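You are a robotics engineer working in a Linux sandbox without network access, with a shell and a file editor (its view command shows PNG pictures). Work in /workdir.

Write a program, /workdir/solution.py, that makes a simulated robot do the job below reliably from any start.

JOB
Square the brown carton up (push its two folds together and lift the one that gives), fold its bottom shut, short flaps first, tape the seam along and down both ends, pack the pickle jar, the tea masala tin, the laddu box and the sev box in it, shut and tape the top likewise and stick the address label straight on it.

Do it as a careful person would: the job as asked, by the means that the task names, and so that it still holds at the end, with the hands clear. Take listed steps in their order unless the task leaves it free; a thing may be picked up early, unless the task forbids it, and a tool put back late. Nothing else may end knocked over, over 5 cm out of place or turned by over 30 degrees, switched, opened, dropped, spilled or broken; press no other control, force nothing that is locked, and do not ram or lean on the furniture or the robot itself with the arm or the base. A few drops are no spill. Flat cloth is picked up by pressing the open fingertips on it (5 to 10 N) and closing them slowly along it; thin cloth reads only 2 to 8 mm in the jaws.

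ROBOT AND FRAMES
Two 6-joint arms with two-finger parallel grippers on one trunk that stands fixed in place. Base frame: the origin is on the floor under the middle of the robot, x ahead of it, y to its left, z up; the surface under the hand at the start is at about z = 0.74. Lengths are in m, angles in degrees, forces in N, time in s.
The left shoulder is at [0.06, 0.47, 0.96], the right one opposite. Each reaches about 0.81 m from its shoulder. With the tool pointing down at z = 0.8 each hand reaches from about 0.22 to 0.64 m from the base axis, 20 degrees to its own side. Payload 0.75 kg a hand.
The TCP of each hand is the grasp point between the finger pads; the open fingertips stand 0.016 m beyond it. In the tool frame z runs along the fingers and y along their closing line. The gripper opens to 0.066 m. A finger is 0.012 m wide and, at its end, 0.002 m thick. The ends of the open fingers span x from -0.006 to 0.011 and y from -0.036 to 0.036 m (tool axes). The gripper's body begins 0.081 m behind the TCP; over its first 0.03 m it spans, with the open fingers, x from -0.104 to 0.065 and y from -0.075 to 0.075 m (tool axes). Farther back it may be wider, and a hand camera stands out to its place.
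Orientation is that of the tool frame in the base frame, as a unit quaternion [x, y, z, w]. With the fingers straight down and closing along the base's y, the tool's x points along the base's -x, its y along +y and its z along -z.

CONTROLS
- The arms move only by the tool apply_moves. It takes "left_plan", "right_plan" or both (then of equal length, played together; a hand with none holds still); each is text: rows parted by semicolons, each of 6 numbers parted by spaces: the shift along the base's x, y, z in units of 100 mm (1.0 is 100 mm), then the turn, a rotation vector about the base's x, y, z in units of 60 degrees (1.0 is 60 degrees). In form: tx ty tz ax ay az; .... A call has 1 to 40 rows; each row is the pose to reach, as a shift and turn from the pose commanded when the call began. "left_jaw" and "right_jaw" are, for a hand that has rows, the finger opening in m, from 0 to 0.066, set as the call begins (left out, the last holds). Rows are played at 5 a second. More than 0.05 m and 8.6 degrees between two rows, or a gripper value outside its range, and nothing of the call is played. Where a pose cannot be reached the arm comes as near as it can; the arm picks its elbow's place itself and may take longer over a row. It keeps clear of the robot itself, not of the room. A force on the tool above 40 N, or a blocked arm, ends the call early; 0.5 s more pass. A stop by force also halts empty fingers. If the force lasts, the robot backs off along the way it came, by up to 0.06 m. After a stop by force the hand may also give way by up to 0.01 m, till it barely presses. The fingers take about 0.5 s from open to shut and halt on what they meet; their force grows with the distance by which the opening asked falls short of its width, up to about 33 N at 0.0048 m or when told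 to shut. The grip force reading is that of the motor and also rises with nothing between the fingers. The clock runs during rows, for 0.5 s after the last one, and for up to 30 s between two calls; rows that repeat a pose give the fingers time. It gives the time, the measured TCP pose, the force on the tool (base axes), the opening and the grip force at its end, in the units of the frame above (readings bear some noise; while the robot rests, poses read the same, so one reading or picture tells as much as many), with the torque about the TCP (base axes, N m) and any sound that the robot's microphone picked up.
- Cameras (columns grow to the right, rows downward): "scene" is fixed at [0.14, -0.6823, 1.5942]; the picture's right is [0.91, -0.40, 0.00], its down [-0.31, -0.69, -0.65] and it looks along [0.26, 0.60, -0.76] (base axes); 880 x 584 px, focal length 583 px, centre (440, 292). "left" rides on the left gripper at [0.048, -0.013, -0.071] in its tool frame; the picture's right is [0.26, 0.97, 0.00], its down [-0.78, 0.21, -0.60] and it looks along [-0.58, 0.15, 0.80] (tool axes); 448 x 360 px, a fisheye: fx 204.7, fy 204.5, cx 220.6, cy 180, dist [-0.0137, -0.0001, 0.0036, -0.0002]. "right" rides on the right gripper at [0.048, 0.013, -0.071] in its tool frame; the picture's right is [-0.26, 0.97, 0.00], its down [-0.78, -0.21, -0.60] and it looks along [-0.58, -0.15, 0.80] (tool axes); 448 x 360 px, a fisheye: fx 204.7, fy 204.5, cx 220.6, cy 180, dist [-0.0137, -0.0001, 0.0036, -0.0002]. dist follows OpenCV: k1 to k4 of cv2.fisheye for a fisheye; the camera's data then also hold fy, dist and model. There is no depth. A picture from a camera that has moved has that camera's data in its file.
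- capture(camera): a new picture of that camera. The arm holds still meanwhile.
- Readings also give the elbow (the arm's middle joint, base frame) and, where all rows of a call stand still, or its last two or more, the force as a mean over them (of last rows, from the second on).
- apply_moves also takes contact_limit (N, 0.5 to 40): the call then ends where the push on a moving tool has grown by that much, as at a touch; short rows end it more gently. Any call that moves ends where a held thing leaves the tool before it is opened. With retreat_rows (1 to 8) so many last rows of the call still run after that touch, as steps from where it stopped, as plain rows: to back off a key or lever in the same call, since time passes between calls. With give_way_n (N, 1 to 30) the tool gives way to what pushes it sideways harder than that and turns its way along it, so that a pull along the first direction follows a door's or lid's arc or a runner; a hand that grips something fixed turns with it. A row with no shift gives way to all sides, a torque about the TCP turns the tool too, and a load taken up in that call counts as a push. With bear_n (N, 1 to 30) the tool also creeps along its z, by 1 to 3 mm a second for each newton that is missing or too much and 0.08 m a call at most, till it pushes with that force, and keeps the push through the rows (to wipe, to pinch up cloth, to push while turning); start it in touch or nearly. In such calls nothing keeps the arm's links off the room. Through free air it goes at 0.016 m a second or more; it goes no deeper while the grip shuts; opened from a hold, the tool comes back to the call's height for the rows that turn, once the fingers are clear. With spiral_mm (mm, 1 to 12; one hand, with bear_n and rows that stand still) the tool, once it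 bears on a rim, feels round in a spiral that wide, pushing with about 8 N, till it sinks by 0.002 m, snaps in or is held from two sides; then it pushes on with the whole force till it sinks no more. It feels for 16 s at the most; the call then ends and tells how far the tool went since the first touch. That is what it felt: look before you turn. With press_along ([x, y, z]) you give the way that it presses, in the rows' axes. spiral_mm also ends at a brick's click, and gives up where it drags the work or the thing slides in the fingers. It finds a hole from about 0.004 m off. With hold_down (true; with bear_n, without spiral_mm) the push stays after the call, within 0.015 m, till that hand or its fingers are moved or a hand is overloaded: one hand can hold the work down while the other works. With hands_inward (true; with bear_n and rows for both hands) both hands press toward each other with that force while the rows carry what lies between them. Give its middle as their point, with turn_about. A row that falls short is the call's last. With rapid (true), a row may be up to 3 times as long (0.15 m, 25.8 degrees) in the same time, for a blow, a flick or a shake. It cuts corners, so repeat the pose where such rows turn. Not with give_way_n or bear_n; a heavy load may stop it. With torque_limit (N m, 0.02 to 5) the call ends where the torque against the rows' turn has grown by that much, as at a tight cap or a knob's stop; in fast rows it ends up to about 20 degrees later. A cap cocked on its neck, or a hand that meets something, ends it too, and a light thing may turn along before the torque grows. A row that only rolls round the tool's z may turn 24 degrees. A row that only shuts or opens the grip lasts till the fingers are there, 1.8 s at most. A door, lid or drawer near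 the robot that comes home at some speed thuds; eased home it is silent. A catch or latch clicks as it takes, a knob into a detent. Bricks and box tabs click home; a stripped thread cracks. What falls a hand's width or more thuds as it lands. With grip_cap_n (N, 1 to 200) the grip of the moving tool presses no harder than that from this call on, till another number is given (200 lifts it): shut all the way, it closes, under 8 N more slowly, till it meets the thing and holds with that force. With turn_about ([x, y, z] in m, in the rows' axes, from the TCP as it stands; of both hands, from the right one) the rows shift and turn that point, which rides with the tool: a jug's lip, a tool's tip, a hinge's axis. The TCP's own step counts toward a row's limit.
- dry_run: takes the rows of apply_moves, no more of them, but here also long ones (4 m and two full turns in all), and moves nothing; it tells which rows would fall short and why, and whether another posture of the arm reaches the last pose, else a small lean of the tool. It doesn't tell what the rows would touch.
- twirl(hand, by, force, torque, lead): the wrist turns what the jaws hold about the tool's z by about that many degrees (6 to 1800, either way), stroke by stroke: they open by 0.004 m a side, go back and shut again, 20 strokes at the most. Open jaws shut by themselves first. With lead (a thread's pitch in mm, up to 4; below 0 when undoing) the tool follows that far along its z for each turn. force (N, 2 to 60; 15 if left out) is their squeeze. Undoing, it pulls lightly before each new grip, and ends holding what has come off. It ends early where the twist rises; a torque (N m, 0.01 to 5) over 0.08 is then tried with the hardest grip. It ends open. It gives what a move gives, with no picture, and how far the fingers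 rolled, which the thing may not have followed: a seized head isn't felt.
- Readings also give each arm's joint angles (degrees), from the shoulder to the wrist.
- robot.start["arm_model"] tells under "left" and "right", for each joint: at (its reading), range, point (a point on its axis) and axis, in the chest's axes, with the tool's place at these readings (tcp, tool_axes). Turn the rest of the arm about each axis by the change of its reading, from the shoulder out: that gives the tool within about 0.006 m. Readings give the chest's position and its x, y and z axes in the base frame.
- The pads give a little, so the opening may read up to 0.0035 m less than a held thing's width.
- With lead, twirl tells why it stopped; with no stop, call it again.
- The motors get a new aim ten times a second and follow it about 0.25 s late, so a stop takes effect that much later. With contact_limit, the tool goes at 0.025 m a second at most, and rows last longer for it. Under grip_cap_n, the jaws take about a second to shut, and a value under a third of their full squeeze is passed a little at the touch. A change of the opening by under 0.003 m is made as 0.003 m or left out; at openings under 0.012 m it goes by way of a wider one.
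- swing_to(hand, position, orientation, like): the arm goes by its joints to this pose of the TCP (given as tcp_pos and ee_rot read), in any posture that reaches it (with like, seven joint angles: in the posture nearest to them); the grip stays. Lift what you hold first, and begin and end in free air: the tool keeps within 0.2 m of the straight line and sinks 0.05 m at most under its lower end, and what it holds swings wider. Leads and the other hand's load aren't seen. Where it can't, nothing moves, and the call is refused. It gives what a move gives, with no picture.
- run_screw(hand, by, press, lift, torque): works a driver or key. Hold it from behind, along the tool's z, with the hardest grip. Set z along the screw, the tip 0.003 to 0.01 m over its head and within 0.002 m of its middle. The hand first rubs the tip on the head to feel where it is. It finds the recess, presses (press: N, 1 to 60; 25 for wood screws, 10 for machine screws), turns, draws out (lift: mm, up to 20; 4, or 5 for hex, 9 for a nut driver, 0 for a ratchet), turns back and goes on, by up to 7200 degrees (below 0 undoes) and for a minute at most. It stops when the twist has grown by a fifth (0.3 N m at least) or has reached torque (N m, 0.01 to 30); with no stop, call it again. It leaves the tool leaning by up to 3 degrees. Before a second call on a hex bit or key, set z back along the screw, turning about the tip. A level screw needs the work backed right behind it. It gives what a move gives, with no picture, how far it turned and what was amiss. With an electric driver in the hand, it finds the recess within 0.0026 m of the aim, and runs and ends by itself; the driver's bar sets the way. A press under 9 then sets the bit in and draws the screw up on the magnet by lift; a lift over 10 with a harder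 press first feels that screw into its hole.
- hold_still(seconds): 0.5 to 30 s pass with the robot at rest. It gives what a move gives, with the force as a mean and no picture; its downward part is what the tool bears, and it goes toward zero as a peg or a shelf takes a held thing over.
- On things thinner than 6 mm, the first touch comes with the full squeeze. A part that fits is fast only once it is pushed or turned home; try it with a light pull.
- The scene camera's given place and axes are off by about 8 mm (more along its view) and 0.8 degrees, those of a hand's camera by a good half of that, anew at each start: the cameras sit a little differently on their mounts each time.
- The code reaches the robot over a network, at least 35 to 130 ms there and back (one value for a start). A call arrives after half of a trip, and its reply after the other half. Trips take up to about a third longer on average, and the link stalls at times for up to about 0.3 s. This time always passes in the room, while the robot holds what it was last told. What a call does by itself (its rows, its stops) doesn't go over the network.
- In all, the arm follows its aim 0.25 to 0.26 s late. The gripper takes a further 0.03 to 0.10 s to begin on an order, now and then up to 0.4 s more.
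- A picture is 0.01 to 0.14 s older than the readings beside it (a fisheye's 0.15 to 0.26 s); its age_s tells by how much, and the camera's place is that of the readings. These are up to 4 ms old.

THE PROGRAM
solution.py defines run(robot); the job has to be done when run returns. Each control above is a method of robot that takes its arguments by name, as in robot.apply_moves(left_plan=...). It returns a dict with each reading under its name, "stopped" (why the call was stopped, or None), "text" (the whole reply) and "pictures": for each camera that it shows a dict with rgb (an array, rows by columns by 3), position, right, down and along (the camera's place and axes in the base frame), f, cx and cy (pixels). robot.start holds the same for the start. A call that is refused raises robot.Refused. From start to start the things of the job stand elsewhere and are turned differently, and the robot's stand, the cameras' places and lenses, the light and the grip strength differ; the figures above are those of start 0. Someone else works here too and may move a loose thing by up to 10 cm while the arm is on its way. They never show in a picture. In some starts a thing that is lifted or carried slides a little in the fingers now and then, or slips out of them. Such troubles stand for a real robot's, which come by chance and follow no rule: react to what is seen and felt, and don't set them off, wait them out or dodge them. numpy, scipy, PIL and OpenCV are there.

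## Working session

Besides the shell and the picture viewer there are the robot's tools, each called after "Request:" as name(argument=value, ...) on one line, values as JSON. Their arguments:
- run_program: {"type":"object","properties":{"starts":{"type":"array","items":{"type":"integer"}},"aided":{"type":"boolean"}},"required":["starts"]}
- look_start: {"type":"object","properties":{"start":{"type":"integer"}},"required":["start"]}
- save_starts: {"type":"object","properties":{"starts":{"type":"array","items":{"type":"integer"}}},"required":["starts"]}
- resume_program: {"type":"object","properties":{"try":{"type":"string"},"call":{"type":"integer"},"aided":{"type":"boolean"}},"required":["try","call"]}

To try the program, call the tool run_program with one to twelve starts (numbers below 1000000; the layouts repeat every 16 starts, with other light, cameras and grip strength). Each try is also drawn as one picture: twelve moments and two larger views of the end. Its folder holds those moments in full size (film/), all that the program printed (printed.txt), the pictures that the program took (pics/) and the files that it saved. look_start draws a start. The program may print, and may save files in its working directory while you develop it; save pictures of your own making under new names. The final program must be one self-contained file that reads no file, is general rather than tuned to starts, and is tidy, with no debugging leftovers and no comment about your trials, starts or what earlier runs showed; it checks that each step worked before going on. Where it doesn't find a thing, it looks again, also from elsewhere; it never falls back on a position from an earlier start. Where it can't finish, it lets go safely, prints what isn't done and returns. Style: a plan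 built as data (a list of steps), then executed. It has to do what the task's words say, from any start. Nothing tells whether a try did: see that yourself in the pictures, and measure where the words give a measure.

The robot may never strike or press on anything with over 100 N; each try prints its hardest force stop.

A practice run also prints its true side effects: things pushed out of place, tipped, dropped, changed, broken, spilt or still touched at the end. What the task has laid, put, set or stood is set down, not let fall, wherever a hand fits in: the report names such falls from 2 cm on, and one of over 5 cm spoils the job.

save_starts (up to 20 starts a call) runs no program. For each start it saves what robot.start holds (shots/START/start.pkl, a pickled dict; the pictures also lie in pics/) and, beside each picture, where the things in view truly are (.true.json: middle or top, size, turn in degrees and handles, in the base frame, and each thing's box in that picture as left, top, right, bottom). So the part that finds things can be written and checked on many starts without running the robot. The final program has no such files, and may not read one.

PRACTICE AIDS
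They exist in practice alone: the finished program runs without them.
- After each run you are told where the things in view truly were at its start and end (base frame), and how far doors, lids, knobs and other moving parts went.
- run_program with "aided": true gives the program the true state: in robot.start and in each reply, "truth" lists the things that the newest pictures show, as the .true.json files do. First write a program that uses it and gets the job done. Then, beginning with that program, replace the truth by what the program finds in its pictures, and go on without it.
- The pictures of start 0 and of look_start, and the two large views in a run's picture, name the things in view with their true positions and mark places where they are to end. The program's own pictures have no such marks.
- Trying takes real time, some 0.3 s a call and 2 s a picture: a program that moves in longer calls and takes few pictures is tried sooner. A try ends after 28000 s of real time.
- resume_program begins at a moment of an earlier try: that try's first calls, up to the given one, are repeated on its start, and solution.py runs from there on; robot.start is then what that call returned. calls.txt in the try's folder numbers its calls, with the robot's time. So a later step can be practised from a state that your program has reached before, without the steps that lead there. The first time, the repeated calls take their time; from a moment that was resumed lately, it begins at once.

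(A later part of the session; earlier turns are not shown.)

```bash
cd /workdir && cat src/i_square.py
```

```text
# ---------------------------------------------------------------- squaring up

# The corner's angle, how hard the right and the left hand push the folds together and how far the right one leads upward.
OPENING = ((2, 0.004, 0.004, 0.002), (4, 0.008, 0.008, 0.008), (6, 0.012, 0.01, 0.008), (12, 0.013, 0.011, 0.003),
           (25, 0.009, 0.008, 0.002), (40, 0.005, 0.004, 0.0), (55, 0.003, 0.002, -0.001), (68, 0.002, 0.001, -0.003),
           (78, 0.002, 0.001, -0.006))


class Folds:
    """Poses of the hands at the two folds of the lying carton: shut fingers on the left, one pad on the right."""

    def __init__(self, carton, shift=0.0):
        self.first = carton
        self.frame = flat_pose(carton.x, carton.y, carton.yaw) @ Pose(X * (shift - self.middle(carton.corner)))

    @staticmethod
    def middle(corner):
        return (LENGTH + WIDTH * cos_sin(corner)[0]) / 2

    def carton(self, corner):
        x, y, _ = self.frame @ (X * self.middle(corner))
        return self.first.but(x=x, y=y, corner=corner)

    def hand(self, hand, option, corner, push, rise, width=None, lean=None):
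        across, sway, flip = option
        c, s = cos_sin(corner)
        if hand == "left":
            tip, offset, usual = vec(push, across, 0.0036), 0.002, -30
        else:
            span = vec(LENGTH + WIDTH * c, 0, WIDTH * s)
            tip, offset, usual = span - push * unit(span) + vec(0, across, BOARD), 0.033, np.interp(corner, (25, 90), (6, 30))
        R = turn(X, sway) @ turn(Y, usual if lean is None else lean)
        tip = tip + (rise + 0.006 * abs(R[2, 1])) * Z - R @ X * (offset if width is None else width / 2)
        return self.frame @ tool(tip, R @ -Z, R @ X * flip).ahead(-0.016)


def plan_opening(job):
    """How far the carton is to be slid once it is open, and how the hands are to stand at its folds."""
    start = job.carton.corner

    def worth(shift):
        folds = Folds(job.carton, shift)
        return min(0.03, *(job.carton_room(folds.carton(a)) for a in (78, 134))) - 0.1 * abs(folds.carton(90).y) - 0.02 * shift
    shift = max(np.linspace(0, 0.1, 11), key=worth)
    folds, slid = Folds(job.carton), Folds(job.carton, shift)

    def legs(hand, *option):
        poses = [folds.hand(hand, option, start, -0.012, rise) for rise in (0.06, 0.004)]
        poses += [folds.hand(hand, option, corner, 0, 0) for corner in (start, 40, 78)]
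        poses += [slid.hand(hand, option, corner, 0, 0) for corner in ((78, 105, 130) if hand == "right" else (78,))]
        return [Leg(poses, 0.066 * (hand == "right"), PANELS + ("table",))]
    choices = [{hand: job.ranked(hand, list(product([across], range(-30, 31, 15), (-1, 1))), legs,
                                 lambda across, sway, flip: 2e-4 * abs(sway) + 0.1 * abs(across))[0] for hand in HANDS}
               for across in np.linspace(-0.03, 0.03, 5)]
    best = max(choices, key=lambda choice: sum(min(worth, 0.008) + 0.1 * worth for worth, _ in choice.values()))
    LOG('  open', round(shift, 3), [(round(b[0], 4), b[1], explain(job, h, legs(h, *b[1]))) for h, b in best.items()])
    return shift, {hand: best[hand][1] for hand in HANDS}


def open_flat(job):
    """Pushes the folds together and lifts the right one till the carton leans the other way."""
    shift, options = plan_opening(job)
    start, folds = job.carton.corner, Folds(job.carton)
    level, bias = dict.fromkeys(HANDS, 0.0), dict.fromkeys(HANDS, 0.0)

    def at(hand, corner, push, rise, **form):
        return folds.hand(hand, options[hand], corner, push, rise + bias[hand], **form)

    def both(*place):
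        return {hand: at(hand, *place) for hand in HANDS}

    def miss(hand, corner):
        """How far a hand is above its fold, by its readings."""
        return job.pose(hand).p[2] - at(hand, corner, 0, level[hand] - bias[hand]).p[2]

    def follow(rows, **manner):
        job.move(left=[at("left", corner, push, 0) for corner, _, push, _ in rows],
                 right=[at("right", corner, push, rise) for corner, push, _, rise in rows], rest=1, free=False, **manner)

    job.travel(**both(start, -0.012, 0.06), jaws=dict.fromkeys(HANDS, 0.0), rest=2)
    job.confirm_carton(*HANDS)
    if start < 6:
        on_table = {"left": at("left", start, -0.012, -0.0016),
                    "right": at("right", start, -0.012, -BOARD - WIDTH * cos_sin(start)[1], width=0.0, lean=0)}
        for rise in (0.008, -0.006):
            job.move(**{hand: pose.shifted(rise * Z) for hand, pose in on_table.items()}, speed=0.05, rest=2, free=rise > 0)
        level = {hand: job.pose(hand).p[2] - pose.p[2] for hand, pose in on_table.items()}
        LOG('  level', level)
        level["right"] += (0.0, 0.0012, -0.0012)[job.attempt % 3]
        bias.update(level)
        job.move(**both(start, -0.012, 0.02))
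    job.move(jaws={"left": 0.0, "right": 0.066}, rest=3)
    for _ in range(4):
        job.move(**both(start, -0.016, 0.008), speed=0.06, rest=1)
        job.move(**both(start, -0.009, 0.002), speed=0.03, rest=1)
        job.move(**both(start, -0.002, 0.0), speed=0.03, rest=1, free=False)
        misses = {hand: miss(hand, start) for hand in HANDS}
        LOG('  misses', misses)
        if abs(misses["right"]) < 0.001 and abs(misses["left"]) < 0.0015:
            break
        bias.update({hand: bias[hand] - 0.8 * misses[hand] for hand in HANDS})

    rows = [row for row in OPENING if row[0] >= start - 1]
    follow([row for row in rows if row[0] <= 25] or rows[:1], speed=0.03)
    corner = max(25, rows[0][0])
    slack = sum((at(hand, corner, 0, 0).p - job.pose(hand).p) @ folds.frame.R[:, 0] * -SIDE[hand] for hand in HANDS)
    LOG('  opened', slack, miss("right", corner))
    if not -0.007 < slack < 0.011 or miss("right", corner) < -0.025:
        raise Failure("the fold did not lift")
    follow([row for row in rows if row[0] > 25], speed=0.04, contact_limit=22)
    if shift:
        job.move(left=at("left", 78, 0.001, 0.014), speed=0.04, free=False)
        folds = Folds(job.carton, shift)
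        job.move(left=at("left", 78, 0.001, 0.014), right=at("right", 78, 0.002, -0.005), speed=0.05, rest=1, free=False)
    job.move(right=at("right", 81, 0.002, -0.012), speed=0.03, rest=1, free=False)
    job.note_carton(folds.carton(80))
    job.move(left=at("left", 78, -0.014, 0.03), speed=0.1)
    job.park("left")
    job.move(right=[at("right", corner, 0, np.interp(corner, (88, 105), (-0.012, -0.006))) for corner in np.linspace(84, 128, 8)],
             speed=0.04, free=False)
    job.wait(6)
    job.move(right=[at("right", corner, 0, rise) for corner, rise in ((120, 0), (110, 0), (100, 0), (92, 0.003), (88, 0.04))],
             speed=0.05, rest=1)
    job.look(folds.carton(88), folds.carton(25))


def set_corners(job, seconds):
    """Leans the lying carton well past square with a fingertip on top, so that it springs back to square."""
    carton, folds = job.carton, Folds(job.carton)

    def at(corner, sink, lean, sway, flip):
        tip = vec(0.175, 0, BOARD) + (WIDTH + BOARD - sink) * vec(cos_sin(corner)[0], 0, cos_sin(corner)[1])
        return folds.frame @ tool(tip, turn(X, sway) @ turn(Y, lean) @ -Z, Y * flip).ahead(-0.016)

    def legs(hand, *option):
        return [Leg([at(*place, *option) for place in ((carton.corner, -0.03), (110, -0.04), (134, 0))], 0.0, PANELS)]
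    options = list(product((24, 12, 36, 0), (0, 15, 30), (1, -1)))
    choices = {hand: job.ranked(hand, options, legs, lambda lean, sway, flip: 2e-4 * (abs(lean - 24) + sway))[0] for hand in HANDS}
    LOG('  corners', choices)
    hand = "right" if choices["right"][0] > CRAMPED else "left"
    option = choices[hand][1]
    job.park(other(hand))
    job.travel(**{hand: at(carton.corner, -0.03, *option)}, jaws={hand: 0.0}, rest=1)
    job.move(**{hand: at(carton.corner, -0.008, *option)}, speed=0.05, rest=1)
    job.move(**{hand: [at(corner, 0.004, *option) for corner in np.linspace(carton.corner, 134, 8)]}, speed=0.05, free=False)
    job.wait(seconds)
    job.move(**{hand: [at(corner, 0, *option) for corner in np.linspace(134, 115, 4)] + [at(110, -0.04, *option)]}, speed=0.06)
    job.look(folds.carton(90))


def square_up(job):
    if job.carton.corner < 65:
        open_flat(job)
    for seconds in (5, 12, 25):
        if 65 <= job.carton.corner < 87:
            set_corners(job, seconds)
    if abs(job.carton.corner - 90) > 6:
        raise Failure("the carton isn't square")
```

```bash
cd /workdir && cat src/a_base.py src/b_arm.py
```

```text
"""Squares up a flat carton, tapes its bottom, packs it, tapes its top and labels it."""
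from collections import namedtuple
from contextlib import suppress
from functools import cached_property
from itertools import product

import cv2
import numpy as np
from scipy import ndimage
from scipy.optimize import least_squares
from scipy.spatial.transform import Rotation

TABLE = 0.74
X, Y, Z = np.eye(3)
HANDS = ("left", "right")


class Failure(Exception):
    """Something did not work."""


class Slipped(Failure):
    """A held thing has left the hand."""


# ---------------------------------------------------------------- geometry

def vec(*values):
    return np.array(values, float)


def unit(v):
    return np.asarray(v, float) / np.linalg.norm(v)


def cos_sin(degrees):
    return np.cos(np.radians(degrees)), np.sin(np.radians(degrees))


def ramp(value, low, high):
    return np.clip((value - low) / (high - low), 0, 1)


def rotation(vector):
    return cv2.Rodrigues(np.array(vector, float))[0]


def turn(axis, degrees):
    return rotation(unit(axis) * np.radians(degrees))


def rotvec(matrix):
    return Rotation.from_matrix(matrix).as_rotvec()


def wrap(degrees, period=360.0):
    return (degrees + period / 2) % period - period / 2


def heading(v):
    return np.degrees(np.arctan2(v[1], v[0]))


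class Pose:
    """A rigid frame: origin p and axes R (columns)."""

    def __init__(self, p=(0, 0, 0), R=None):
        self.p = np.array(p, float)
        self.R = np.eye(3) if R is None else np.array(R, float)

    def __matmul__(self, other):
        if isinstance(other, Pose):
            return Pose(self.p + self.R @ other.p, self.R @ other.R)
        return np.asarray(other, float) @ self.R.T + self.p

    def inv(self):
        return Pose(-self.R.T @ self.p, self.R.T)

    def shifted(self, by):
        return Pose(self.p + by, self.R)

    def ahead(self, distance):
        return Pose(self.p + distance * self.R[:, 2], self.R)

    def turned(self, axis, degrees, about=None):
        about = self.p if about is None else about
        R = turn(axis, degrees)
        return Pose(about + R @ (self.p - about), R @ self.R)

    def nudged(self, six):
        return Pose(self.p + six[:3], rotation(six[3:6]) @ self.R)

    def to(self, other):
        return np.r_[other.p - self.p, rotvec(other.R @ self.R.T)]

    def gap(self, other):
        six = self.to(other)
        return np.linalg.norm(six[:3]), np.degrees(np.linalg.norm(six[3:]))


def flat_pose(x, y, yaw, z=TABLE):
    return Pose((x, y, z), turn(Z, yaw))


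def tool(point, along, closing):
    """The tool frame at a point, its fingers along one direction and closing along another."""
    z = unit(along)
    y = unit(closing - np.dot(closing, z) * z)
    return Pose(point, np.column_stack([np.cross(y, z), y, z]))


class Solid:
    """A block, its edges along z rounded or not, and the colour by which it is known in pictures."""

    SQUARE = np.array([(1, 1), (-1, 1), (-1, -1), (1, -1)])
    CIRCLE = 1.008 * np.column_stack(cos_sin(np.arange(9, 360, 18)))

    def __init__(self, pose, half, rounding=0.0, colour=None):
        self.pose, self.half, self.rounding, self.colour = pose, np.array(half, float), rounding, colour

    def placed(self, pose):
        return Solid(pose @ self.pose, self.half, self.rounding, self.colour)

    def ring(self):
        """The corners of its cross-section."""
        corners = (self.half[:2] - self.rounding) * self.SQUARE
        return np.repeat(corners, 5, 0) + self.rounding * self.CIRCLE if self.rounding else corners

    def corners(self):
        ring = self.ring()
        return self.pose @ np.column_stack([np.tile(ring, (2, 1)), np.repeat([-self.half[2], self.half[2]], len(ring))])

    def distance(self, points):
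        out = np.abs((points - self.pose.p) @ self.pose.R) - self.half
        if self.rounding:
            out[..., :2] = np.linalg.norm(np.maximum(out[..., :2] + self.rounding, 0), axis=-1, keepdims=True) * (1, 0) - self.rounding
        return np.linalg.norm(np.maximum(out, 0), axis=-1) + np.minimum(out.max(-1), 0)

    def range(self, eye, rays):
        """How far each ray from the eye runs till it meets the solid."""
        half = self.half - self.rounding * vec(0.15, 0.15, 0)
        start, along = self.pose.inv() @ eye, rays @ self.pose.R + 1e-12
        crossings = np.stack([-half - start, half - start])[:, None] / along
        enter, leave = crossings.min(0).max(-1), crossings.max(0).min(-1)
        return np.where((enter < leave) & (enter > 0), enter, np.inf)

    def outline(self, eye, pitch):
        """Marks, in the solid's own frame, along the edges that bound it as it is seen from the eye."""
        ring, height, eye = self.ring(), self.half[2], self.pose.inv() @ eye
        sides = np.roll(ring, -1, 0) - ring
        facing = ((eye[:2] - ring) * sides[:, ::-1]) @ (1, -1) > 0
        edges = [(vec(*corner, end * height), vec(*side, 0)) for end in (-1, 1)
                 for corner, side, seen in zip(ring, sides, facing) if seen != (end * eye[2] > height)]
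        edges += [(vec(*corner, -height), 2 * height * Z) for corner in ring[facing != np.roll(facing, 1)]]
        marks = []
        for start, run in edges:
            length = np.linalg.norm(run)
            count = int(length / pitch + 1) if length > 0.005 else 0
            marks += [(point, run / length, -point) for point in start + np.outer(np.arange(count) + 0.5, run) / max(count, 1)]
        return np.array(marks).reshape(-1, 3, 3)


def block(middle, size, colour=None):
    return Solid(Pose(middle), np.array(size) / 2, colour=colour)


def drum(middle, radius, height, colour=None):
    return Solid(Pose(middle), (radius, radius, height / 2), radius, colour)


# ---------------------------------------------------------------- cameras

class View:
    """A picture with its lens and the pose of its camera."""

    def __init__(self, picture):
        self.rgb = np.asarray(picture["rgb"])
        axes = np.column_stack([picture["right"], picture["down"], picture["along"]])
        self.pose = Pose(picture["position"], Rotation.from_matrix(axes).as_matrix())
        self.focal = vec(picture["f"], picture.get("fy", picture["f"]))
        self.centre = vec(picture["cx"], picture["cy"]) - 0.5
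        self.dist = np.asarray(picture["dist"]) if picture.get("model") == "fisheye" else None
        rim = cv2.morphologyEx((self.rgb.max(2) < 14).astype(np.uint8), cv2.MORPH_OPEN, np.ones((9, 9), np.uint8))
        self.hidden = cv2.dilate(np.pad(rim[1:-1, 1:-1], 1, constant_values=1), np.ones((7, 7), np.uint8))
        self.evidences = {}

    @cached_property
    def colours(self):
        return colour_maps(self.rgb)

    @cached_property
    def murk(self):
        """Where the picture is too dark to tell card from anything else."""
        level = cv2.dilate(cv2.blur(self.rgb.max(2), (3, 3)), np.ones((7, 7), np.uint8))
        return (level < 0.4 * np.percentile(level[self.hidden == 0], 60)).astype(np.float32)

    def evidence(self, colour):
        """At half size: above 0 where the picture has that colour, below it where not, and about 0 where it is hidden."""
        if colour not in self.evidences:
            likeness = self.colours[colour]
            if colour in ("pink", "blue", "white"):
                likeness = np.maximum(likeness, filled(likeness > 0.4))
            unknown = (self.hidden > 0) | (self.rgb.min(2) > 250) & (colour != "white")
            full = np.where(unknown, -0.1, np.clip(2.5 * likeness - 0.7, -0.7, 1)).astype(np.float32)
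            self.evidences[colour] = cv2.resize(full, None, fx=0.5, fy=0.5, interpolation=cv2.INTER_AREA)
        return self.evidences[colour]

    def shows(self, pixels):
        return sample(self.hidden, pixels) == 0

    def hide(self, balls):
        """Marks the part of the picture that balls (x, y, z and radius) cover as hidden."""
        for *middle, radius in balls:
            ray = middle - self.pose.p
            distance = np.linalg.norm(ray)
            if distance > 1.2 * radius and ray @ self.pose.R[:, 2] > 0:
                across = tool(middle, ray, np.cross(ray, vec(0.36, 0.48, 0.8)))
                rim = across @ np.column_stack([Solid.CIRCLE * radius / np.sqrt(1 - (radius / distance) ** 2), np.zeros(20)])
                cv2.fillPoly(self.hidden, [np.clip(self.project(rim), -3e3, 3e3).round().astype(np.int32)], 1)

    def _bend(self, angle):
        return angle * (1 + sum(k * angle ** (2 * i + 2) for i, k in enumerate(self.dist)))

    def project(self, points, pose=None):
        q = (pose or self.pose).inv() @ points
        if self.dist is None:
            return q[..., :2] / np.maximum(q[..., 2:], 1e-3) * self.focal + self.centre
        r = np.maximum(np.linalg.norm(q[..., :2], axis=-1, keepdims=True), 1e-9)
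        angle = np.minimum(np.arctan2(r, q[..., 2:]), 1.7)
        return q[..., :2] / r * self._bend(angle) * self.focal + self.centre

    def rays(self, pixels):
        m = (np.asarray(pixels, float) - self.centre) / self.focal
        if self.dist is None:
            d = np.concatenate([m, np.ones_like(m[..., :1])], -1)
        else:
            r = np.maximum(np.linalg.norm(m, axis=-1, keepdims=True), 1e-9)
            angle = r.copy()
            for _ in range(5):
                angle += r - self._bend(angle)
            d = np.concatenate([m / r * np.sin(angle), np.cos(angle)], -1)
        return (d / np.linalg.norm(d, axis=-1, keepdims=True)) @ self.pose.R.T

    def on_level(self, pixels, z):
        d = self.rays(pixels)
        return self.pose.p + d * (z - self.pose.p[2]) / np.minimum(d[..., 2:], -1e-3)


# ---------------------------------------------------------------- arms

UPPER_ARM, FOREARM, HAND_LENGTH = vec(0.05955, 0, 0.3), 0.3, 0.1997
JOINT_RANGE = np.array([[-175, 175], [-104, 70], [2, 178], [-175, 175], [-105, 126], [-175, 175]], float)
TOOL_AXES = np.column_stack([-Z, Y, X])
SIDE = {"left": 1.0, "right": -1.0}
HAND_CORNERS = np.array([(x, y, z) for x in (-0.104, 0.065) for y in (-0.075, 0.075) for z in (-0.081, -0.16)]
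                        + [(0, -0.036, 0.016), (0, 0.036, 0.016)])


def other(hand):
    return HANDS[1 - HANDS.index(hand)]


def shoulder(hand):
    return vec(0.06, 0.47 * SIDE[hand], 0.96)


def chain(hand, q):
    """The points and axes of the six joints, and the tool's pose, at joint angles q."""
    s = -SIDE[hand]
    R = turn(Z, s * q[0])
    axes = [s * Z, R[:, 1], R[:, 1]]
    R = R @ turn(Y, q[1])
    elbow = shoulder(hand) + R @ UPPER_ARM
    R = R @ turn(Y, q[2] - 90)
    wrist = elbow + FOREARM * R[:, 0]
    axes.append(s * R[:, 0])
    R = R @ turn(X, s * q[3])
    axes.append(R[:, 1])
    R = R @ turn(Y, q[4]) @ turn(X, s * q[5])
    axes.append(s * R[:, 0])
    points = np.array([shoulder(hand)] * 2 + [elbow] + [wrist] * 3)
    return points, np.array(axes), Pose(wrist + HAND_LENGTH * R[:, 0], R @ TOOL_AXES)


def joints_for(hand, pose):
    """Joint angles for a tool pose, with the wrist bent forward, and the reach to spare."""
    s = -SIDE[hand]
    d = pose.p - HAND_LENGTH * pose.R[:, 2] - shoulder(hand)
    upper = np.linalg.norm(UPPER_ARM)
    spare = upper + FOREARM - np.linalg.norm(d)
    span = min(np.linalg.norm(d), upper + FOREARM - 1e-6)
    lean = np.degrees(np.arctan2(UPPER_ARM[0], UPPER_ARM[2]))
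    rise = np.degrees(np.arctan2(d[2], np.hypot(d[0], d[1])))
    at_shoulder = np.degrees(np.arccos((upper ** 2 + span ** 2 - FOREARM ** 2) / (2 * upper * span)))
    at_elbow = np.degrees(np.arccos((upper ** 2 + FOREARM ** 2 - span ** 2) / (2 * upper * FOREARM)))
    arm = [s * heading(d), 90 - rise - at_shoulder - lean, 180 - at_elbow + lean]
    W = (turn(Z, heading(d)) @ turn(Y, arm[1] + arm[2] - 90)).T @ pose.R @ TOOL_AXES.T
    roll, twist = np.degrees(np.arctan2(W[1, 0], -W[2, 0])), np.degrees(np.arctan2(W[0, 1], W[0, 2]))
    bend = np.degrees(np.arccos(np.clip(W[0, 0], -1, 1)))
    return vec(*arm, s * roll, bend, s * twist), spare


def jacobian(hand, q, point=None):
    """How a point of the tool shifts and turns per degree of each joint."""
    points, axes, pose = chain(hand, q)
    return np.radians(np.c_[np.cross(axes, (pose.p if point is None else point) - points), axes].T)


class ArmErrors:
    """What lies between an arm's readings and the truth: the joints' zeros and the camera's seat."""

    SPREAD = np.r_[1.5, 0.4, 0.6, 3.0, 3.0, 4.0, [0.004] * 3, [0.008] * 3]

    def __init__(self, hand, values=None):
        self.hand = hand
        self.values = np.zeros(12) if values is None else values

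    def true_pose(self, read, q):
        return chain(self.hand, q + self.values[:6])[2] @ chain(self.hand, q)[2].inv() @ read

    def read_pose(self, pose, q):
        return chain(self.hand, q - self.values[:6])[2] @ chain(self.hand, q)[2].inv() @ pose

    def true_camera(self, read, q):
        nominal = chain(self.hand, q)[2]
        return chain(self.hand, q + self.values[:6])[2] @ (nominal.inv() @ read).nudged(self.values[6:])


# ---------------------------------------------------------------- room to move

FINGER_BALLS = [(0.002, 0.001, 0.012, 0.005)] + [
    (side * x, y, z, radius) for side in (-1, 1) for x, y, z, radius in
    ((0.005, 0.004, 0.0, 0.006), (0.01, 0.007, -0.017, 0.009), (0.016, 0.011, -0.04, 0.012), (0.014, 0.012, -0.063, 0.014))]
BODY_BALLS = ([(x, y, -0.098, 0.018) for x in (-0.012, 0.012) for y in (-0.058, -0.03, 0, 0.03, 0.058)]
              + [(0, 0, -0.125, 0.035), (0, 0, -0.16, 0.037), (0, 0, -0.2, 0.044)] + [(-0.045, 0, -0.125, 0.02)]
              + [(-0.081, y, z, 0.023) for y in (-0.008, 0.008) for z in (-0.104, -0.135)])
FINGERS = 2 * len(FINGER_BALLS)


def hand_balls(hand, width):
    """Balls (x, y, z and radius, in the tool's frame) that cover a hand; those of the fingers come first."""
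    fingers = [(x, side * (y + width / 2), z, radius) for side in (-1, 1) for x, y, z, radius in FINGER_BALLS]
    return np.array(fingers + BODY_BALLS + [(0.05, -0.013 * SIDE[hand], z, 0.017) for z in (-0.083, -0.1)])


def arm_balls(hand, q, on_tool):
    points, _, pose = chain(hand, q)
    links = [(*(points[0] + t * (points[2] - points[0])), 0.045) for t in (0.6, 0.8, 1.0)]
    links += [(*(points[2] + t * (points[3] - points[2])), 0.036) for t in np.arange(1, 7) / 7]
    return np.r_[np.c_[pose @ on_tool[:, :3], on_tool[:, 3]], links]


def apart(a, b):
    """The least gap between two sets of balls, or between each pair of two series of sets."""
    gaps = np.linalg.norm(a[..., :, None, :3] - b[..., None, :, :3], axis=-1) - a[..., :, None, 3] - b[..., None, :, 3]
    return gaps.min((-1, -2))
```

```bash
cd /workdir && cat src/c_rig.py
```

```text
def friction_band(q):
    """How far each joint's order must lead its angle, in degrees, to move it backward and forward."""
    lever = (np.linalg.norm(UPPER_ARM) * np.sin(np.radians(q[1] + 11.2)) + FOREARM * np.sin(np.radians(q[1] + q[2]))) / 0.55
    half = vec(0.25, 0.4 + 1.0 * lever, 0.55, 0.22, 0.3, 0.2)
    middle = vec(0, -0.6 * lever, 0, 0, 0, 0)
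    return middle - half, middle + half


AMPLE, CRAMPED = 0.02, -0.008

# A part of a hand's way: its poses, the opening of its jaws, the things its fingers may meet and those left out of account.
Leg = namedtuple("Leg", "poses width touch ignore", defaults=[(), ()])


class Rig:
    """Moves the two arms along paths given in true coordinates, and takes pictures."""

    def __init__(self, robot):
        self.robot = robot
        self.state = robot.start
        self.errors = {hand: ArmErrors(hand) for hand in HANDS}
        self.aim, self.wish, self.lead = {}, {}, {hand: np.zeros(6) for hand in HANDS}
        self.load = {hand: np.zeros((0, 4)) for hand in HANDS}
        self.solids = {"table": [block((0.7, 0, TABLE - 0.1), (1.04, 2.0, 0.2))],
                       "trunk": [block((-0.1, 0, 0.63), (0.55, 1.4, 0.41))],
                       "leaflet": [block((0.1, 0, 0.15), (0.2, 0.5, 0.34)).placed(Pose((0.61, 0, TABLE), turn(Y, 30)))]}
        for hand in HANDS:
            self.sync(hand)

    def read(self, hand):
        return Pose(self.state[hand + "_tcp_pos"], Rotation.from_quat(self.state[hand + "_ee_rot"]).as_matrix())

    def joints(self, hand):
        return np.delete(np.array(self.state[hand + "_joint angles"], float), 2)

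    def width(self, hand):
        return self.state[hand + "_width"]

    def force(self, hand):
        return np.array(self.state[hand + "_ft_force"], float)

    def pose(self, hand):
        """Where the tool truly is."""
        return self.errors[hand].true_pose(self.read(hand), self.joints(hand))

    def true_joints(self, hand):
        return self.wish[hand] + self.errors[hand].values[:6]

    def goal(self, hand):
        """Where the tool was last told to be."""
        return chain(hand, self.true_joints(hand))[2]

    def sync(self, hand):
        """Takes the arm's present place as the one it was told, so that the next move makes up for the rest."""
        self.wish[hand] = joints_for(hand, self.read(hand))[0]
        self.aim[hand] = chain(hand, self.wish[hand] + self.lead[hand])[2]

    def move(self, left=None, right=None, speed=0.12, spin=35.0, jaws=None, rest=0, by_joints=False, free=True,
             **options):
        """Takes the hands through waypoints in step with each other.

        free names the hands that end in free air (True: all that move)."""
        ways = {hand: [way] if isinstance(way, Pose) else list(way)
                for hand, way in zip(HANDS, (left, right)) if way is not None}
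        free = list(ways) if free is True else free or ()
        for hand in jaws or ():
            ways.setdefault(hand, [self.goal(hand)])
        count = max(len(way) for way in ways.values())
        ways = {hand: [self.goal(hand)] + way + [way[-1]] * (count - len(way)) for hand, way in ways.items()}
        rows = self._orders(self._paced(ways, min(speed / 5, 0.04), min(spin / 5, 7.0), by_joints))
        rows += [rows[-1]] * rest
        options.update({hand + "_jaw": float(np.clip(width, 0, 0.066)) for hand, width in (jaws or {}).items()})
        size = int(np.ceil(len(rows) / np.ceil(len(rows) / 40)))
        for first in range(0, len(rows), size):
            self._play(rows[first:first + size], options)
        LOG('   mv', self.robot.n, *[(h[0], (self.goal(h).to(self.pose(h)) * np.repeat([1000, 57.3], 3)).round(0).astype(int).tolist(), self.force(h).round(0).astype(int).tolist()) for h in ways])
        for hand in free:
            self.sync(hand)

    def wait(self, seconds):
        self.state = self.robot.hold_still(seconds=seconds)

    def balls(self, hand, angles=None, width=None):
        """The balls that cover an arm and its load at each of a series of true joint angles."""
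        angles = [self.true_joints(hand)] if angles is None else angles
        on_tool = np.r_[hand_balls(hand, self.width(hand) if width is None else width), self.load[hand]]
        return np.array([arm_balls(hand, q, on_tool) for q in angles])

    def gaps(self, balls, touch=(), ignore=()):
        """For each set of balls, its least gap to the things in the room. The fingers may touch some of them."""
        least = np.full(len(balls), 1.0)
        for name, solids in self.solids.items():
            part = balls[:, FINGERS:] if name in touch else balls
            for solid in solids if name not in ignore else ():
                least = np.minimum(least, (solid.distance(part[..., :3]) - part[..., 3]).min(1))
        return least

    def leeway(self, hand, angles):
        """How many degrees true joint angles, and their readings, keep from the joints' limits."""
        both = np.array([angles, angles - self.errors[hand].values[:6]])
        return min((both - JOINT_RANGE[:, 0]).min(), (JOINT_RANGE[:, 1] - both).min())

    def ease(self, hand, poses):
        """The joint angles along poses, and how far they keep from all limits, reckoned as a length."""
        angles, spare = (np.array(part) for part in zip(*(joints_for(hand, pose) for pose in poses)))
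        limits = min(self.leeway(hand, angles) - 2, angles[:, 4].min() - 15, 60 - np.abs(np.diff(angles, axis=0)).max(initial=0))
        return angles, min(spare.min() - 0.004, 0.002 * limits)

    def sweep(self, hand, leg):
        return self.balls(hand, self.ease(hand, leg.poses)[0], leg.width)

    def room(self, hand, legs, beside=None):
        """The least gap that an arm keeps along legs: to things, to its own limits and to the balls beside it."""
        least = AMPLE
        for leg in legs:
            angles, slack = self.ease(hand, leg.poses)
            if slack < 0:
                return slack - 0.1
            balls = self.balls(hand, angles, leg.width)
            least = min(least, slack, self.gaps(balls, leg.touch, leg.ignore).min())
            if beside is not None:
                least = min(least, apart(balls[:, None], beside).min() - 0.012)
        return least - 0.002 * np.abs(angles[:, [3, 5]]).max() / 90

    def ranked(self, hand, options, legs, cost=None, beside=None):
        """A hand's options with their worth, best first. legs(hand, *option) gives the way that one stands for."""
        worths = [self.room(hand, legs(hand, *option), beside) - (cost(*option) if cost else 0) for option in options]
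        return [(worths[i], options[i]) for i in np.argsort(worths)[::-1]]

    def choose(self, hand, options, legs, cost=None, beside=None):
        """The option that leaves a hand most room, beside the other arm as it stands or as given."""
        beside = self.balls(other(hand)) if beside is None else beside
        worth, option = self.ranked(hand, list(options), legs, cost, beside)[0]
        LOG('  choose', caller(), hand, round(worth, 4), option, explain(self, hand, legs(hand, *option), beside))
        if worth < CRAMPED:
            raise Failure(f"the {hand} hand has no room")
        return option

    def best_pair(self, options, legs, cost=None):
        """The most room that both hands can have, also between them on their last legs, and the options that give it."""
        options = options if isinstance(options, dict) else dict.fromkeys(HANDS, list(options))
        best = [[(worth, option, self.sweep(hand, legs(hand, *option)[-1]))
                 for worth, option in self.ranked(hand, list(options[hand]), legs, cost)[:30]] for hand in HANDS]

        def least(a, b):
            return min(a[0], b[0], apart(a[2], b[2]).min() - 0.012)
        pair = max(product(*best), key=lambda pair: least(*pair) + 0.1 * (pair[0][0] + pair[1][0]))
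        LOG('  choose', caller(), round(least(*pair), 4), [(round(p[0], 4), p[1], explain(self, h, legs(h, *p[1]))) for h, p in zip(HANDS, pair)])
        return least(*pair), {hand: choice[1] for hand, choice in zip(HANDS, pair)}

    def choose_pair(self, options, legs, cost=None):
        room, pair = self.best_pair(options, legs, cost)
        if room < CRAMPED:
            raise Failure("the hands have no room")
        return pair

    def back_off(self, *hands):
        """Takes hands a short way out of what they are at: backward and upward, as far as there is room for that."""
        def legs(hand, *direction):
            return [Leg([self.goal(hand).shifted(distance * unit(direction)) for distance in (0.02, 0.045)], self.width(hand))]
        ways = {}
        for hand in hands:
            usual = unit(Z - self.goal(hand).R[:, 2])
            directions = [tuple(usual)] + [way for way in product((-1, 0, 1), (-1, 0, 1), (0, 0.5, 1.5)) if any(way)]
            best = self.ranked(hand, directions, legs, lambda *way: -0.01 * unit(way) @ usual, self.balls(other(hand)))[0][1]
            ways[hand] = legs(hand, *best)[0].poses[-1]
        self.move(**ways, speed=0.1)

    def travel(self, left=None, right=None, jaws=None, speed=0.25, spin=42.0, rest=0):
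        """Takes the hands through free air to poses, round whatever stands in the way."""
        targets = {hand: pose for hand, pose in zip(HANDS, (left, right)) if pose is not None}
        widths = {hand: (jaws or {}).get(hand, self.width(hand)) for hand in HANDS}
        ends = {hand: (self.true_joints(hand), joints_for(hand, targets[hand])[0] if hand in targets
                       else self.true_joints(hand)) for hand in HANDS}
        for routes in self._routes(ends, widths):
            ways = {hand: [chain(hand, q)[2] for q in routes[hand][1:]] for hand in targets}
            return self.move(**ways, jaws=jaws, speed=speed, spin=spin, rest=rest, by_joints=True)
        raise Failure("there is no free way for the " + " and ".join(targets) + " arm")

    def _routes(self, ends, widths):
        """Series of joint angles from start to end for both arms that keep clear of everything."""
        dice = np.random.default_rng(0)

        def sweep(hand, route):
            share = np.linspace(0, 1, 13)[:, None]
            return self.balls(hand, np.concatenate([a + share * (b - a) for a, b in zip(route, route[1:])]), widths[hand])

        def clear(gaps, *sweeps):
            gone = np.r_[0, np.cumsum(sum(np.linalg.norm(np.diff(balls[:, 0], axis=0), axis=1) for balls in sweeps))]
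            first, last = (min(0.7 * gap, gap - 0.003) for gap in gaps[[0, -1]])
            return (gaps >= np.minimum(np.minimum(first + 0.12 * gone, last + 0.12 * (gone[-1] - gone)), 0.022)).all()

        def detours(hand):
            start, end = ends[hand]
            yield [start, start + (end - start) / 3, end + (start - end) / 3, end]
            if np.abs(end - start).max() > 1.0:
                for size in np.linspace(0.03, 0.25, 150):
                    vias = []
                    for q, far in ((start, end), (end, start)):
                        pose = chain(hand, q + dice.uniform(0, 0.3) * (far - q) * dice.integers(2))[2]
                        pose = pose.shifted(size * (dice.normal(size=3) * 0.4 + Z * dice.random())).ahead(-size * dice.random())
                        angles, slack = self.ease(hand, [pose])
                        vias += [angles[0]] if slack > 0.004 else []
                    if len(vias) == 2:
                        yield [start, *vias, end]

        found = {hand: [] for hand in HANDS}
        sources = {hand: detours(hand) for hand in HANDS}
        for _ in range(150):
            for hand in HANDS:
                route = next(sources[hand], None)
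                balls = None if route is None else sweep(hand, route)
                if route is not None and clear(self.gaps(balls), balls):
                    found[hand].append((route, balls))
                    for partner, others in found[other(hand)][:6]:
                        if clear(apart(balls, others) - 0.015, balls, others):
                            yield {hand: route, other(hand): partner}

    def _paced(self, ways, stride, swing, by_joints):
        """True joint angles at even paces along the ways."""
        dense = {hand: [way[0]] for hand, way in ways.items()}
        for hand, way in ways.items():
            q = self.true_joints(hand)
            for b in way[1:]:
                start, q = q, joints_for(hand, b)[0]
                parts = np.linspace(0, 1, 25)[1:] if by_joints else [1.0]
                dense[hand] += [chain(hand, start + t * (q - start))[2] if t < 1 else b for t in parts]
        costs = np.max([[max(a.gap(b)[0] / stride, a.gap(b)[1] / swing, 1e-6) for a, b in zip(way, way[1:])]
                        for way in dense.values()], axis=0)
        clock = np.r_[0, np.cumsum(costs)]
        ticks = np.linspace(0, clock[-1], int(np.ceil(clock[-1])) + 1)[1:]
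        paces = {hand: [self.true_joints(hand)] for hand in ways}
        for place in np.interp(ticks, clock, np.arange(len(clock))):
            for hand, way in dense.items():
                i = min(int(place), len(way) - 2)
                pose = way[i].nudged((place - i) * way[i].to(way[i + 1]))
                q, spare = joints_for(hand, pose)
                if spare < 0.001 or self.leeway(hand, q) < 0 or np.abs(q - paces[hand][-1]).max() > 45:
                    LOG('   path', hand, q.round(0), round(spare, 4))
                    raise Failure(f"the {hand} arm can't follow its path")
                paces[hand].append(q)
        return paces

    def _orders(self, paces):
        """Rows of (pose to order, angles wished, lead), with each joint led by what its friction takes."""
        rows = [{hand: (self.aim[hand], self.wish[hand], self.lead[hand]) for hand in paces}]
        for k in range(1, len(next(iter(paces.values())))):
            row = {}
            for hand, angles in paces.items():
                wish = angles[k] - self.errors[hand].values[:6]
                lead = np.clip(rows[-1][hand][2] + 4 * (angles[k] - angles[k - 1]), *friction_band(wish))
                row[hand] = (chain(hand, wish + lead)[2], wish, lead)
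            last = rows[-1]
            parts = int(np.max([np.array(last[hand][0].gap(row[hand][0])) / (0.048, 8.3) for hand in row])) + 1
            rows += [{hand: (last[hand][0].nudged(t * last[hand][0].to(row[hand][0])), *row[hand][1:]) for hand in row}
                     for t in np.arange(1, parts + 1) / parts]
        return rows[1:]

    def _play(self, rows, options):
        scale = np.repeat([10.0, 3 / np.pi], 3)
        plans = {hand + "_plan": ";".join(" ".join(f"{v:.5f}" for v in self.aim[hand].to(row[hand][0]) * scale)
                                          for row in rows) for hand in rows[0]}
        self.state = self.robot.apply_moves(**plans, **options)
        stopped = self.state["stopped"] or ("out of reach" if "out of reach" in self.state["text"] else None)
        for hand, last in rows[-1].items():
            self.aim[hand], self.wish[hand], self.lead[hand] = last
            if stopped:
                self.lead[hand] = np.zeros(6)
                self.sync(hand)
        if stopped:
            raise (Slipped if "left the tool" in stopped else Failure)("a move was " + stopped.split(";")[0])

    def view(self, camera):
        view = View(self.robot.capture(camera=camera)["pictures"][camera])
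        if camera in HANDS:
            view.read, view.joints = view.pose, self.joints(camera)
            view.pose = self.errors[camera].true_camera(view.read, view.joints)
        for hand in HANDS:
            q = self.joints(hand) + self.errors[hand].values[:6]
            view.hide(arm_balls(hand, q, hand_balls(hand, self.width(hand))) + (0, 0, 0, 0.004))
        return view
```

```bash
cd /workdir && cat src/h_job.py src/z_plan.py
```

```text
# ---------------------------------------------------------------- what is known, and looking

class Job(Rig):
    """The rig together with what is known of the things round it."""

    def __init__(self, robot):
        super().__init__(robot)
        self.mounts = {hand: self.read(hand).inv() @ View(robot.start["pictures"][hand]).pose for hand in HANDS}
        self.carton = self.edge = None
        self.views = []
        self.guesses = []
        self.places = {}
        self.homes = {}
        self.held = {}
        self.attempt = 0

    def note_carton(self, carton):
        self.carton = carton
        self.solids.update({name: [solid] for name, solid in zip(PANELS, carton.solids())})

    def note_thing(self, name, pose):
        self.places[name] = pose
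        self.solids[name] = parts_at(name, pose)

    def note_held(self, hand, name, grip, balls):
        """Takes note of a thing in a hand: the tool's pose in the thing's frame, and balls that cover the thing."""
        self.held[hand] = (name, grip)
        self.load[hand] = np.c_[grip.inv() @ balls[:, :3], balls[:, 3]]
        if name != LABEL:
            self.solids.pop(name, None)

    def note_let_go(self, hand):
        self.held.pop(hand, None)
        self.load[hand] = np.zeros((0, 4))

    def holds(self, name):
        return self.held.get(THINGS[name].hand, [None])[0] == name

    def open_jaws(self, *hands):
        return {hand: 0.066 for hand in hands if hand not in self.held}

    def carton_room(self, carton):
        """The least gap between the carton, were it so, and the things round it or the edge of the table."""
        points = carton.points()
        gaps = [solid.distance(points).min() for name, solids in self.solids.items()
                if name not in PANELS + ("table",) for solid in solids]
        feet = points[points[:, 2] < TABLE + 0.008]
        return min(gaps + list((feet - self.edge.p) @ self.edge.R[:, 0] + 0.04))

    def vantage(self, hand, target, azimuth, dip, distance, beside=None):
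        """A tool pose from which the hand's camera sees a target, looking about that way and that far down."""
        def legs(hand, swing, rise, roll, further):
            R = turn(Z, azimuth + swing) @ turn(Y, dip + rise) @ turn(X, roll)
            camera = tool(target - (distance + further) * R[:, 0], R[:, 0], -R[:, 2]) @ Pose(R=turn(X, -22))
            return [Leg([camera @ self.mounts[hand].inv()], 0.066)]
        options = product((0, -20, 20), (0, -12, 12), range(-150, 151, 30), (0, 0.05))
        option = self.choose(hand, options, legs, lambda swing, rise, roll, further: 1e-4 * (abs(swing) + abs(rise)) + 0.05 * further, beside)
        return legs(hand, *option)[0].poses[0]

    def peek(self, hand, target, azimuth, dip, distance):
        self.travel(**{hand: self.vantage(hand, target, azimuth, dip, distance)}, jaws=self.open_jaws(hand), rest=2)
        return self.view(hand)

    def look(self, *guesses):
        """Looks at the carton with both hands, if need be from several sides, and takes note of how it is."""
        guesses = guesses or tuple(dict.fromkeys([self.carton, *self.guesses]))
        self.guesses += guesses
        self.note_carton(guesses[0])
        target, views = self.carton.pose.p + 0.02 * Z, []
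        for swing, dip, distance in ((0, 52, 0.28), (20, 65, 0.3), (-20, 42, 0.33)):
            poses, beside = {}, np.array([[(0, 0, 0, 0)]])
            for hand in HANDS:
                azimuth = heading(target - shoulder(hand)) - SIDE[hand] * swing
                poses[hand] = self.vantage(hand, target, azimuth, dip, distance, beside)
                beside = self.sweep(hand, Leg([poses[hand]], 0.066))
            self.travel(**poses, jaws=self.open_jaws(*HANDS), rest=2)
            views += [self.view(hand) for hand in HANDS]
            carton, quality = track_carton(views, guesses)
            if quality < 0.38:
                carton, quality = track_carton(views, [roam(views, guess) for guess in guesses])
            if quality >= 0.38:
                self.note_carton(carton)
                self.views, self.guesses = views, [carton]
                return carton
        raise Failure("the carton can't be made out")

    def scan(self, hand):
        """Pictures that between them show a hand's side of the table."""
        targets = [vec(*ZONES[hand][0], TABLE + 0.04) + shift * X for shift in (-0.06, 0.09)]
        return [self.peek(hand, target, heading(target - shoulder(hand)), 75, 0.3) for target in targets]

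    def find(self, name):
        """Looks for a thing close up where it was, else on its whole side of the table, and takes note of it."""
        hand = THINGS[name].hand
        for dip in (75, 60, 85):
            near = self.places[name]
            target = near @ THINGS[name].parts[-1].pose.p
            pose, quality = find_thing([self.peek(hand, target, heading(target - shoulder(hand)), dip, 0.2)], name, near)
            if quality < 0.4:
                pose, quality = find_thing(self.scan(hand), name)
            if quality > 0.3:
                self.note_thing(name, pose)
                if pose.gap(near)[0] < 0.04:
                    return pose
        raise Failure(f"the {name} can't be found")

    def confirm(self, name):
        """Makes sure, from where the hand is, that a thing still rests where it did. Returns its pose."""
        known = self.places[name]
        pose, quality = find_thing([self.view(THINGS[name].hand)], name, known, 0)
        if quality < 0.35 or pose.gap(known)[0] > 0.02:
            raise Failure(f"the {name} isn't where it was")
        self.note_thing(name, pose)
        return pose

    def confirm_carton(self, *hands):
        """Makes sure, from where the hands are, that the carton is still where it was."""
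        carton, quality = track_carton([self.view(hand) for hand in hands], [self.carton], rigid=True)
        if quality < 0.35 or carton.pose.gap(self.carton.pose)[0] > 0.015:
            raise Failure("the carton isn't where it was")
        self.note_carton(carton)

    def park(self, *hands):
        away = [hand for hand in hands if self.goal(hand).gap(parked(hand))[0] > 0.03]
        if away:
            self.travel(**{hand: parked(hand) for hand in away})


def attitudes(out, leans, sways=range(-45, 46, 15), rolls=range(0, 360, 45)):
    """Options for a hand that points down: the way out, its lean toward that and across it, and its roll."""
    return list(product([heading(out)], leans, sways, rolls))


def attitude(azimuth, lean, sway, roll):
    return turn(Z, azimuth) @ turn(X, -sway) @ turn(Y, lean) @ turn(Z, roll) @ turn(Y, 180)


def tips_at(point, R):
    """The tool's pose with the middle of its fingertips at a point."""
    return Pose(point, R).ahead(-0.016)


def calibrate(job):
    """Looks at the flat carton from many sides with both hands, and so learns its place and the arms' errors."""
    rough, score = max((search_flat(job.view(camera)) for camera in ("scene", "right")), key=lambda find: find[1])
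    sightings, views = [], []
    for hand in HANDS[::-1]:
        job.park(other(hand))
        for pose in survey_poses(hand, rough.p, job.mounts[hand]):
            if sum(sighting["hand"] == hand for sighting in sightings) < 7:
                job.move(**{hand: pose}, speed=0.2, spin=40, by_joints=True, rest=2)
                views.append((hand, job.view(hand)))
                sightings += filter(None, [sight_flat(views[-1][1], hand)])
    if min(sum(sighting["hand"] == hand for sighting in sightings) for hand in HANDS) < 4:
        raise Failure("the flat carton can't be made out")
    errors, flat, misfits = solve_errors(sightings, sightings[-1]["rough"])
    LOG('calibrated', flat.p, heading(flat.R[:, 0]), misfits.round(1), [errors[h].values for h in HANDS])
    if (misfits > 8).sum() > 2:
        raise Failure("the pictures of the flat carton don't agree")
    job.errors = errors
    for hand, view in views:
        view.pose = errors[hand].true_camera(view.read, view.joints)
    job.edge = find_table_edge([view for _, view in views])
    if job.edge is None:
        raise Failure("the edge of the table can't be made out")
    job.note_carton(Carton(*flat.p[:2], heading(flat.R[:, 0]), 2.0, roll=90.0))


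def survey(job):
    """Finds the goods, the tape gun and the label."""
    for hand in HANDS:
        views = job.scan(hand)
        for name in (name for name, thing in THINGS.items() if thing.hand == hand):
            pose, quality = find_thing(views, name)
            job.note_thing(name, pose)
            if quality < 0.4:
                job.find(name)


# ---------------------------------------------------------------- the plan

def close_end(end):
    return [(f"bring the carton to the tape gun for its {end}", bring_to_tape),
            (f"fold the {end}'s short flaps", fold_short_flaps),
            (f"fold the {end}'s long flaps", fold_long_flaps),
            (f"tape the {end}", tape_seam)]


PLAN = [("find the flat carton", calibrate),
        ("find the other things", survey),
        ("square the carton up", square_up),
        ("stand it bottom up", stand_up),
        *close_end("bottom"),
        ("tip the carton over", tip_over),
        ("stand it on its bottom", stand_up),
        ("spread the short flaps", spread_flaps, "left", "right"),
        ("spread the long flaps", spread_flaps, "far", "near"),
        *[(f"pack the {name}", pack, name) for name in GOODS],
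        ("see that all is packed", check_packing),
        ("raise the long flaps", raise_flaps, "far", "near"),
        ("raise the short flaps", raise_flaps, "left", "right"),
        *close_end("top"),
        ("stick the label on", stick_label),
        ("press the label down", smooth_label),
        ("take the hands away", Job.park, *HANDS)]


def withdraw(job):
    """Lets go of the carton, puts back what the hands hold and takes them clear of everything."""
    job.wait(1.5)
    for hand in HANDS:
        job.sync(hand)
    for hand, (name, _) in list(job.held.items()):
        if name != LABEL and job.width(hand) < 0.012:
            job.note_let_go(hand)
            job.note_thing(name, job.places[name])
    empty = [hand for hand in HANDS if hand not in job.held]
    if empty:
        job.move(jaws={hand: job.width(hand) + 0.012 for hand in empty}, rest=3, grip_cap_n=200)
    job.back_off(*HANDS)
    if "left" in job.held:
        put_back(job)
    job.park("left")
    if job.holds(GUN):
        put_gun_back(job)
    job.park("right")


def carry_out(job, step, *arguments):
    """Does a step, starting afresh if it fails. Returns what stood in the way in the end, if anything."""
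    for job.attempt in range(5):
        try:
            if job.attempt:
                withdraw(job)
                if job.carton:
                    job.look()
            step(job, *arguments)
            return None
        except Exception as failure:
            LOG(*troubled(job, failure))
            trouble = failure
    return trouble


def give_up(job, trouble, index):
    for _ in range(3):
        with suppress(Exception):
            withdraw(job)
            break
    print(f"Stopped, as {trouble}. Not done:", "; ".join(words for words, *_ in PLAN[index:]))


def run(robot):
    job = Job(robot)
    for index, (_, *step) in enumerate(PLAN):
        trouble = carry_out(job, *step)
        if trouble:
            return give_up(job, trouble, index)
    print("The carton is packed, taped and labelled.")
```

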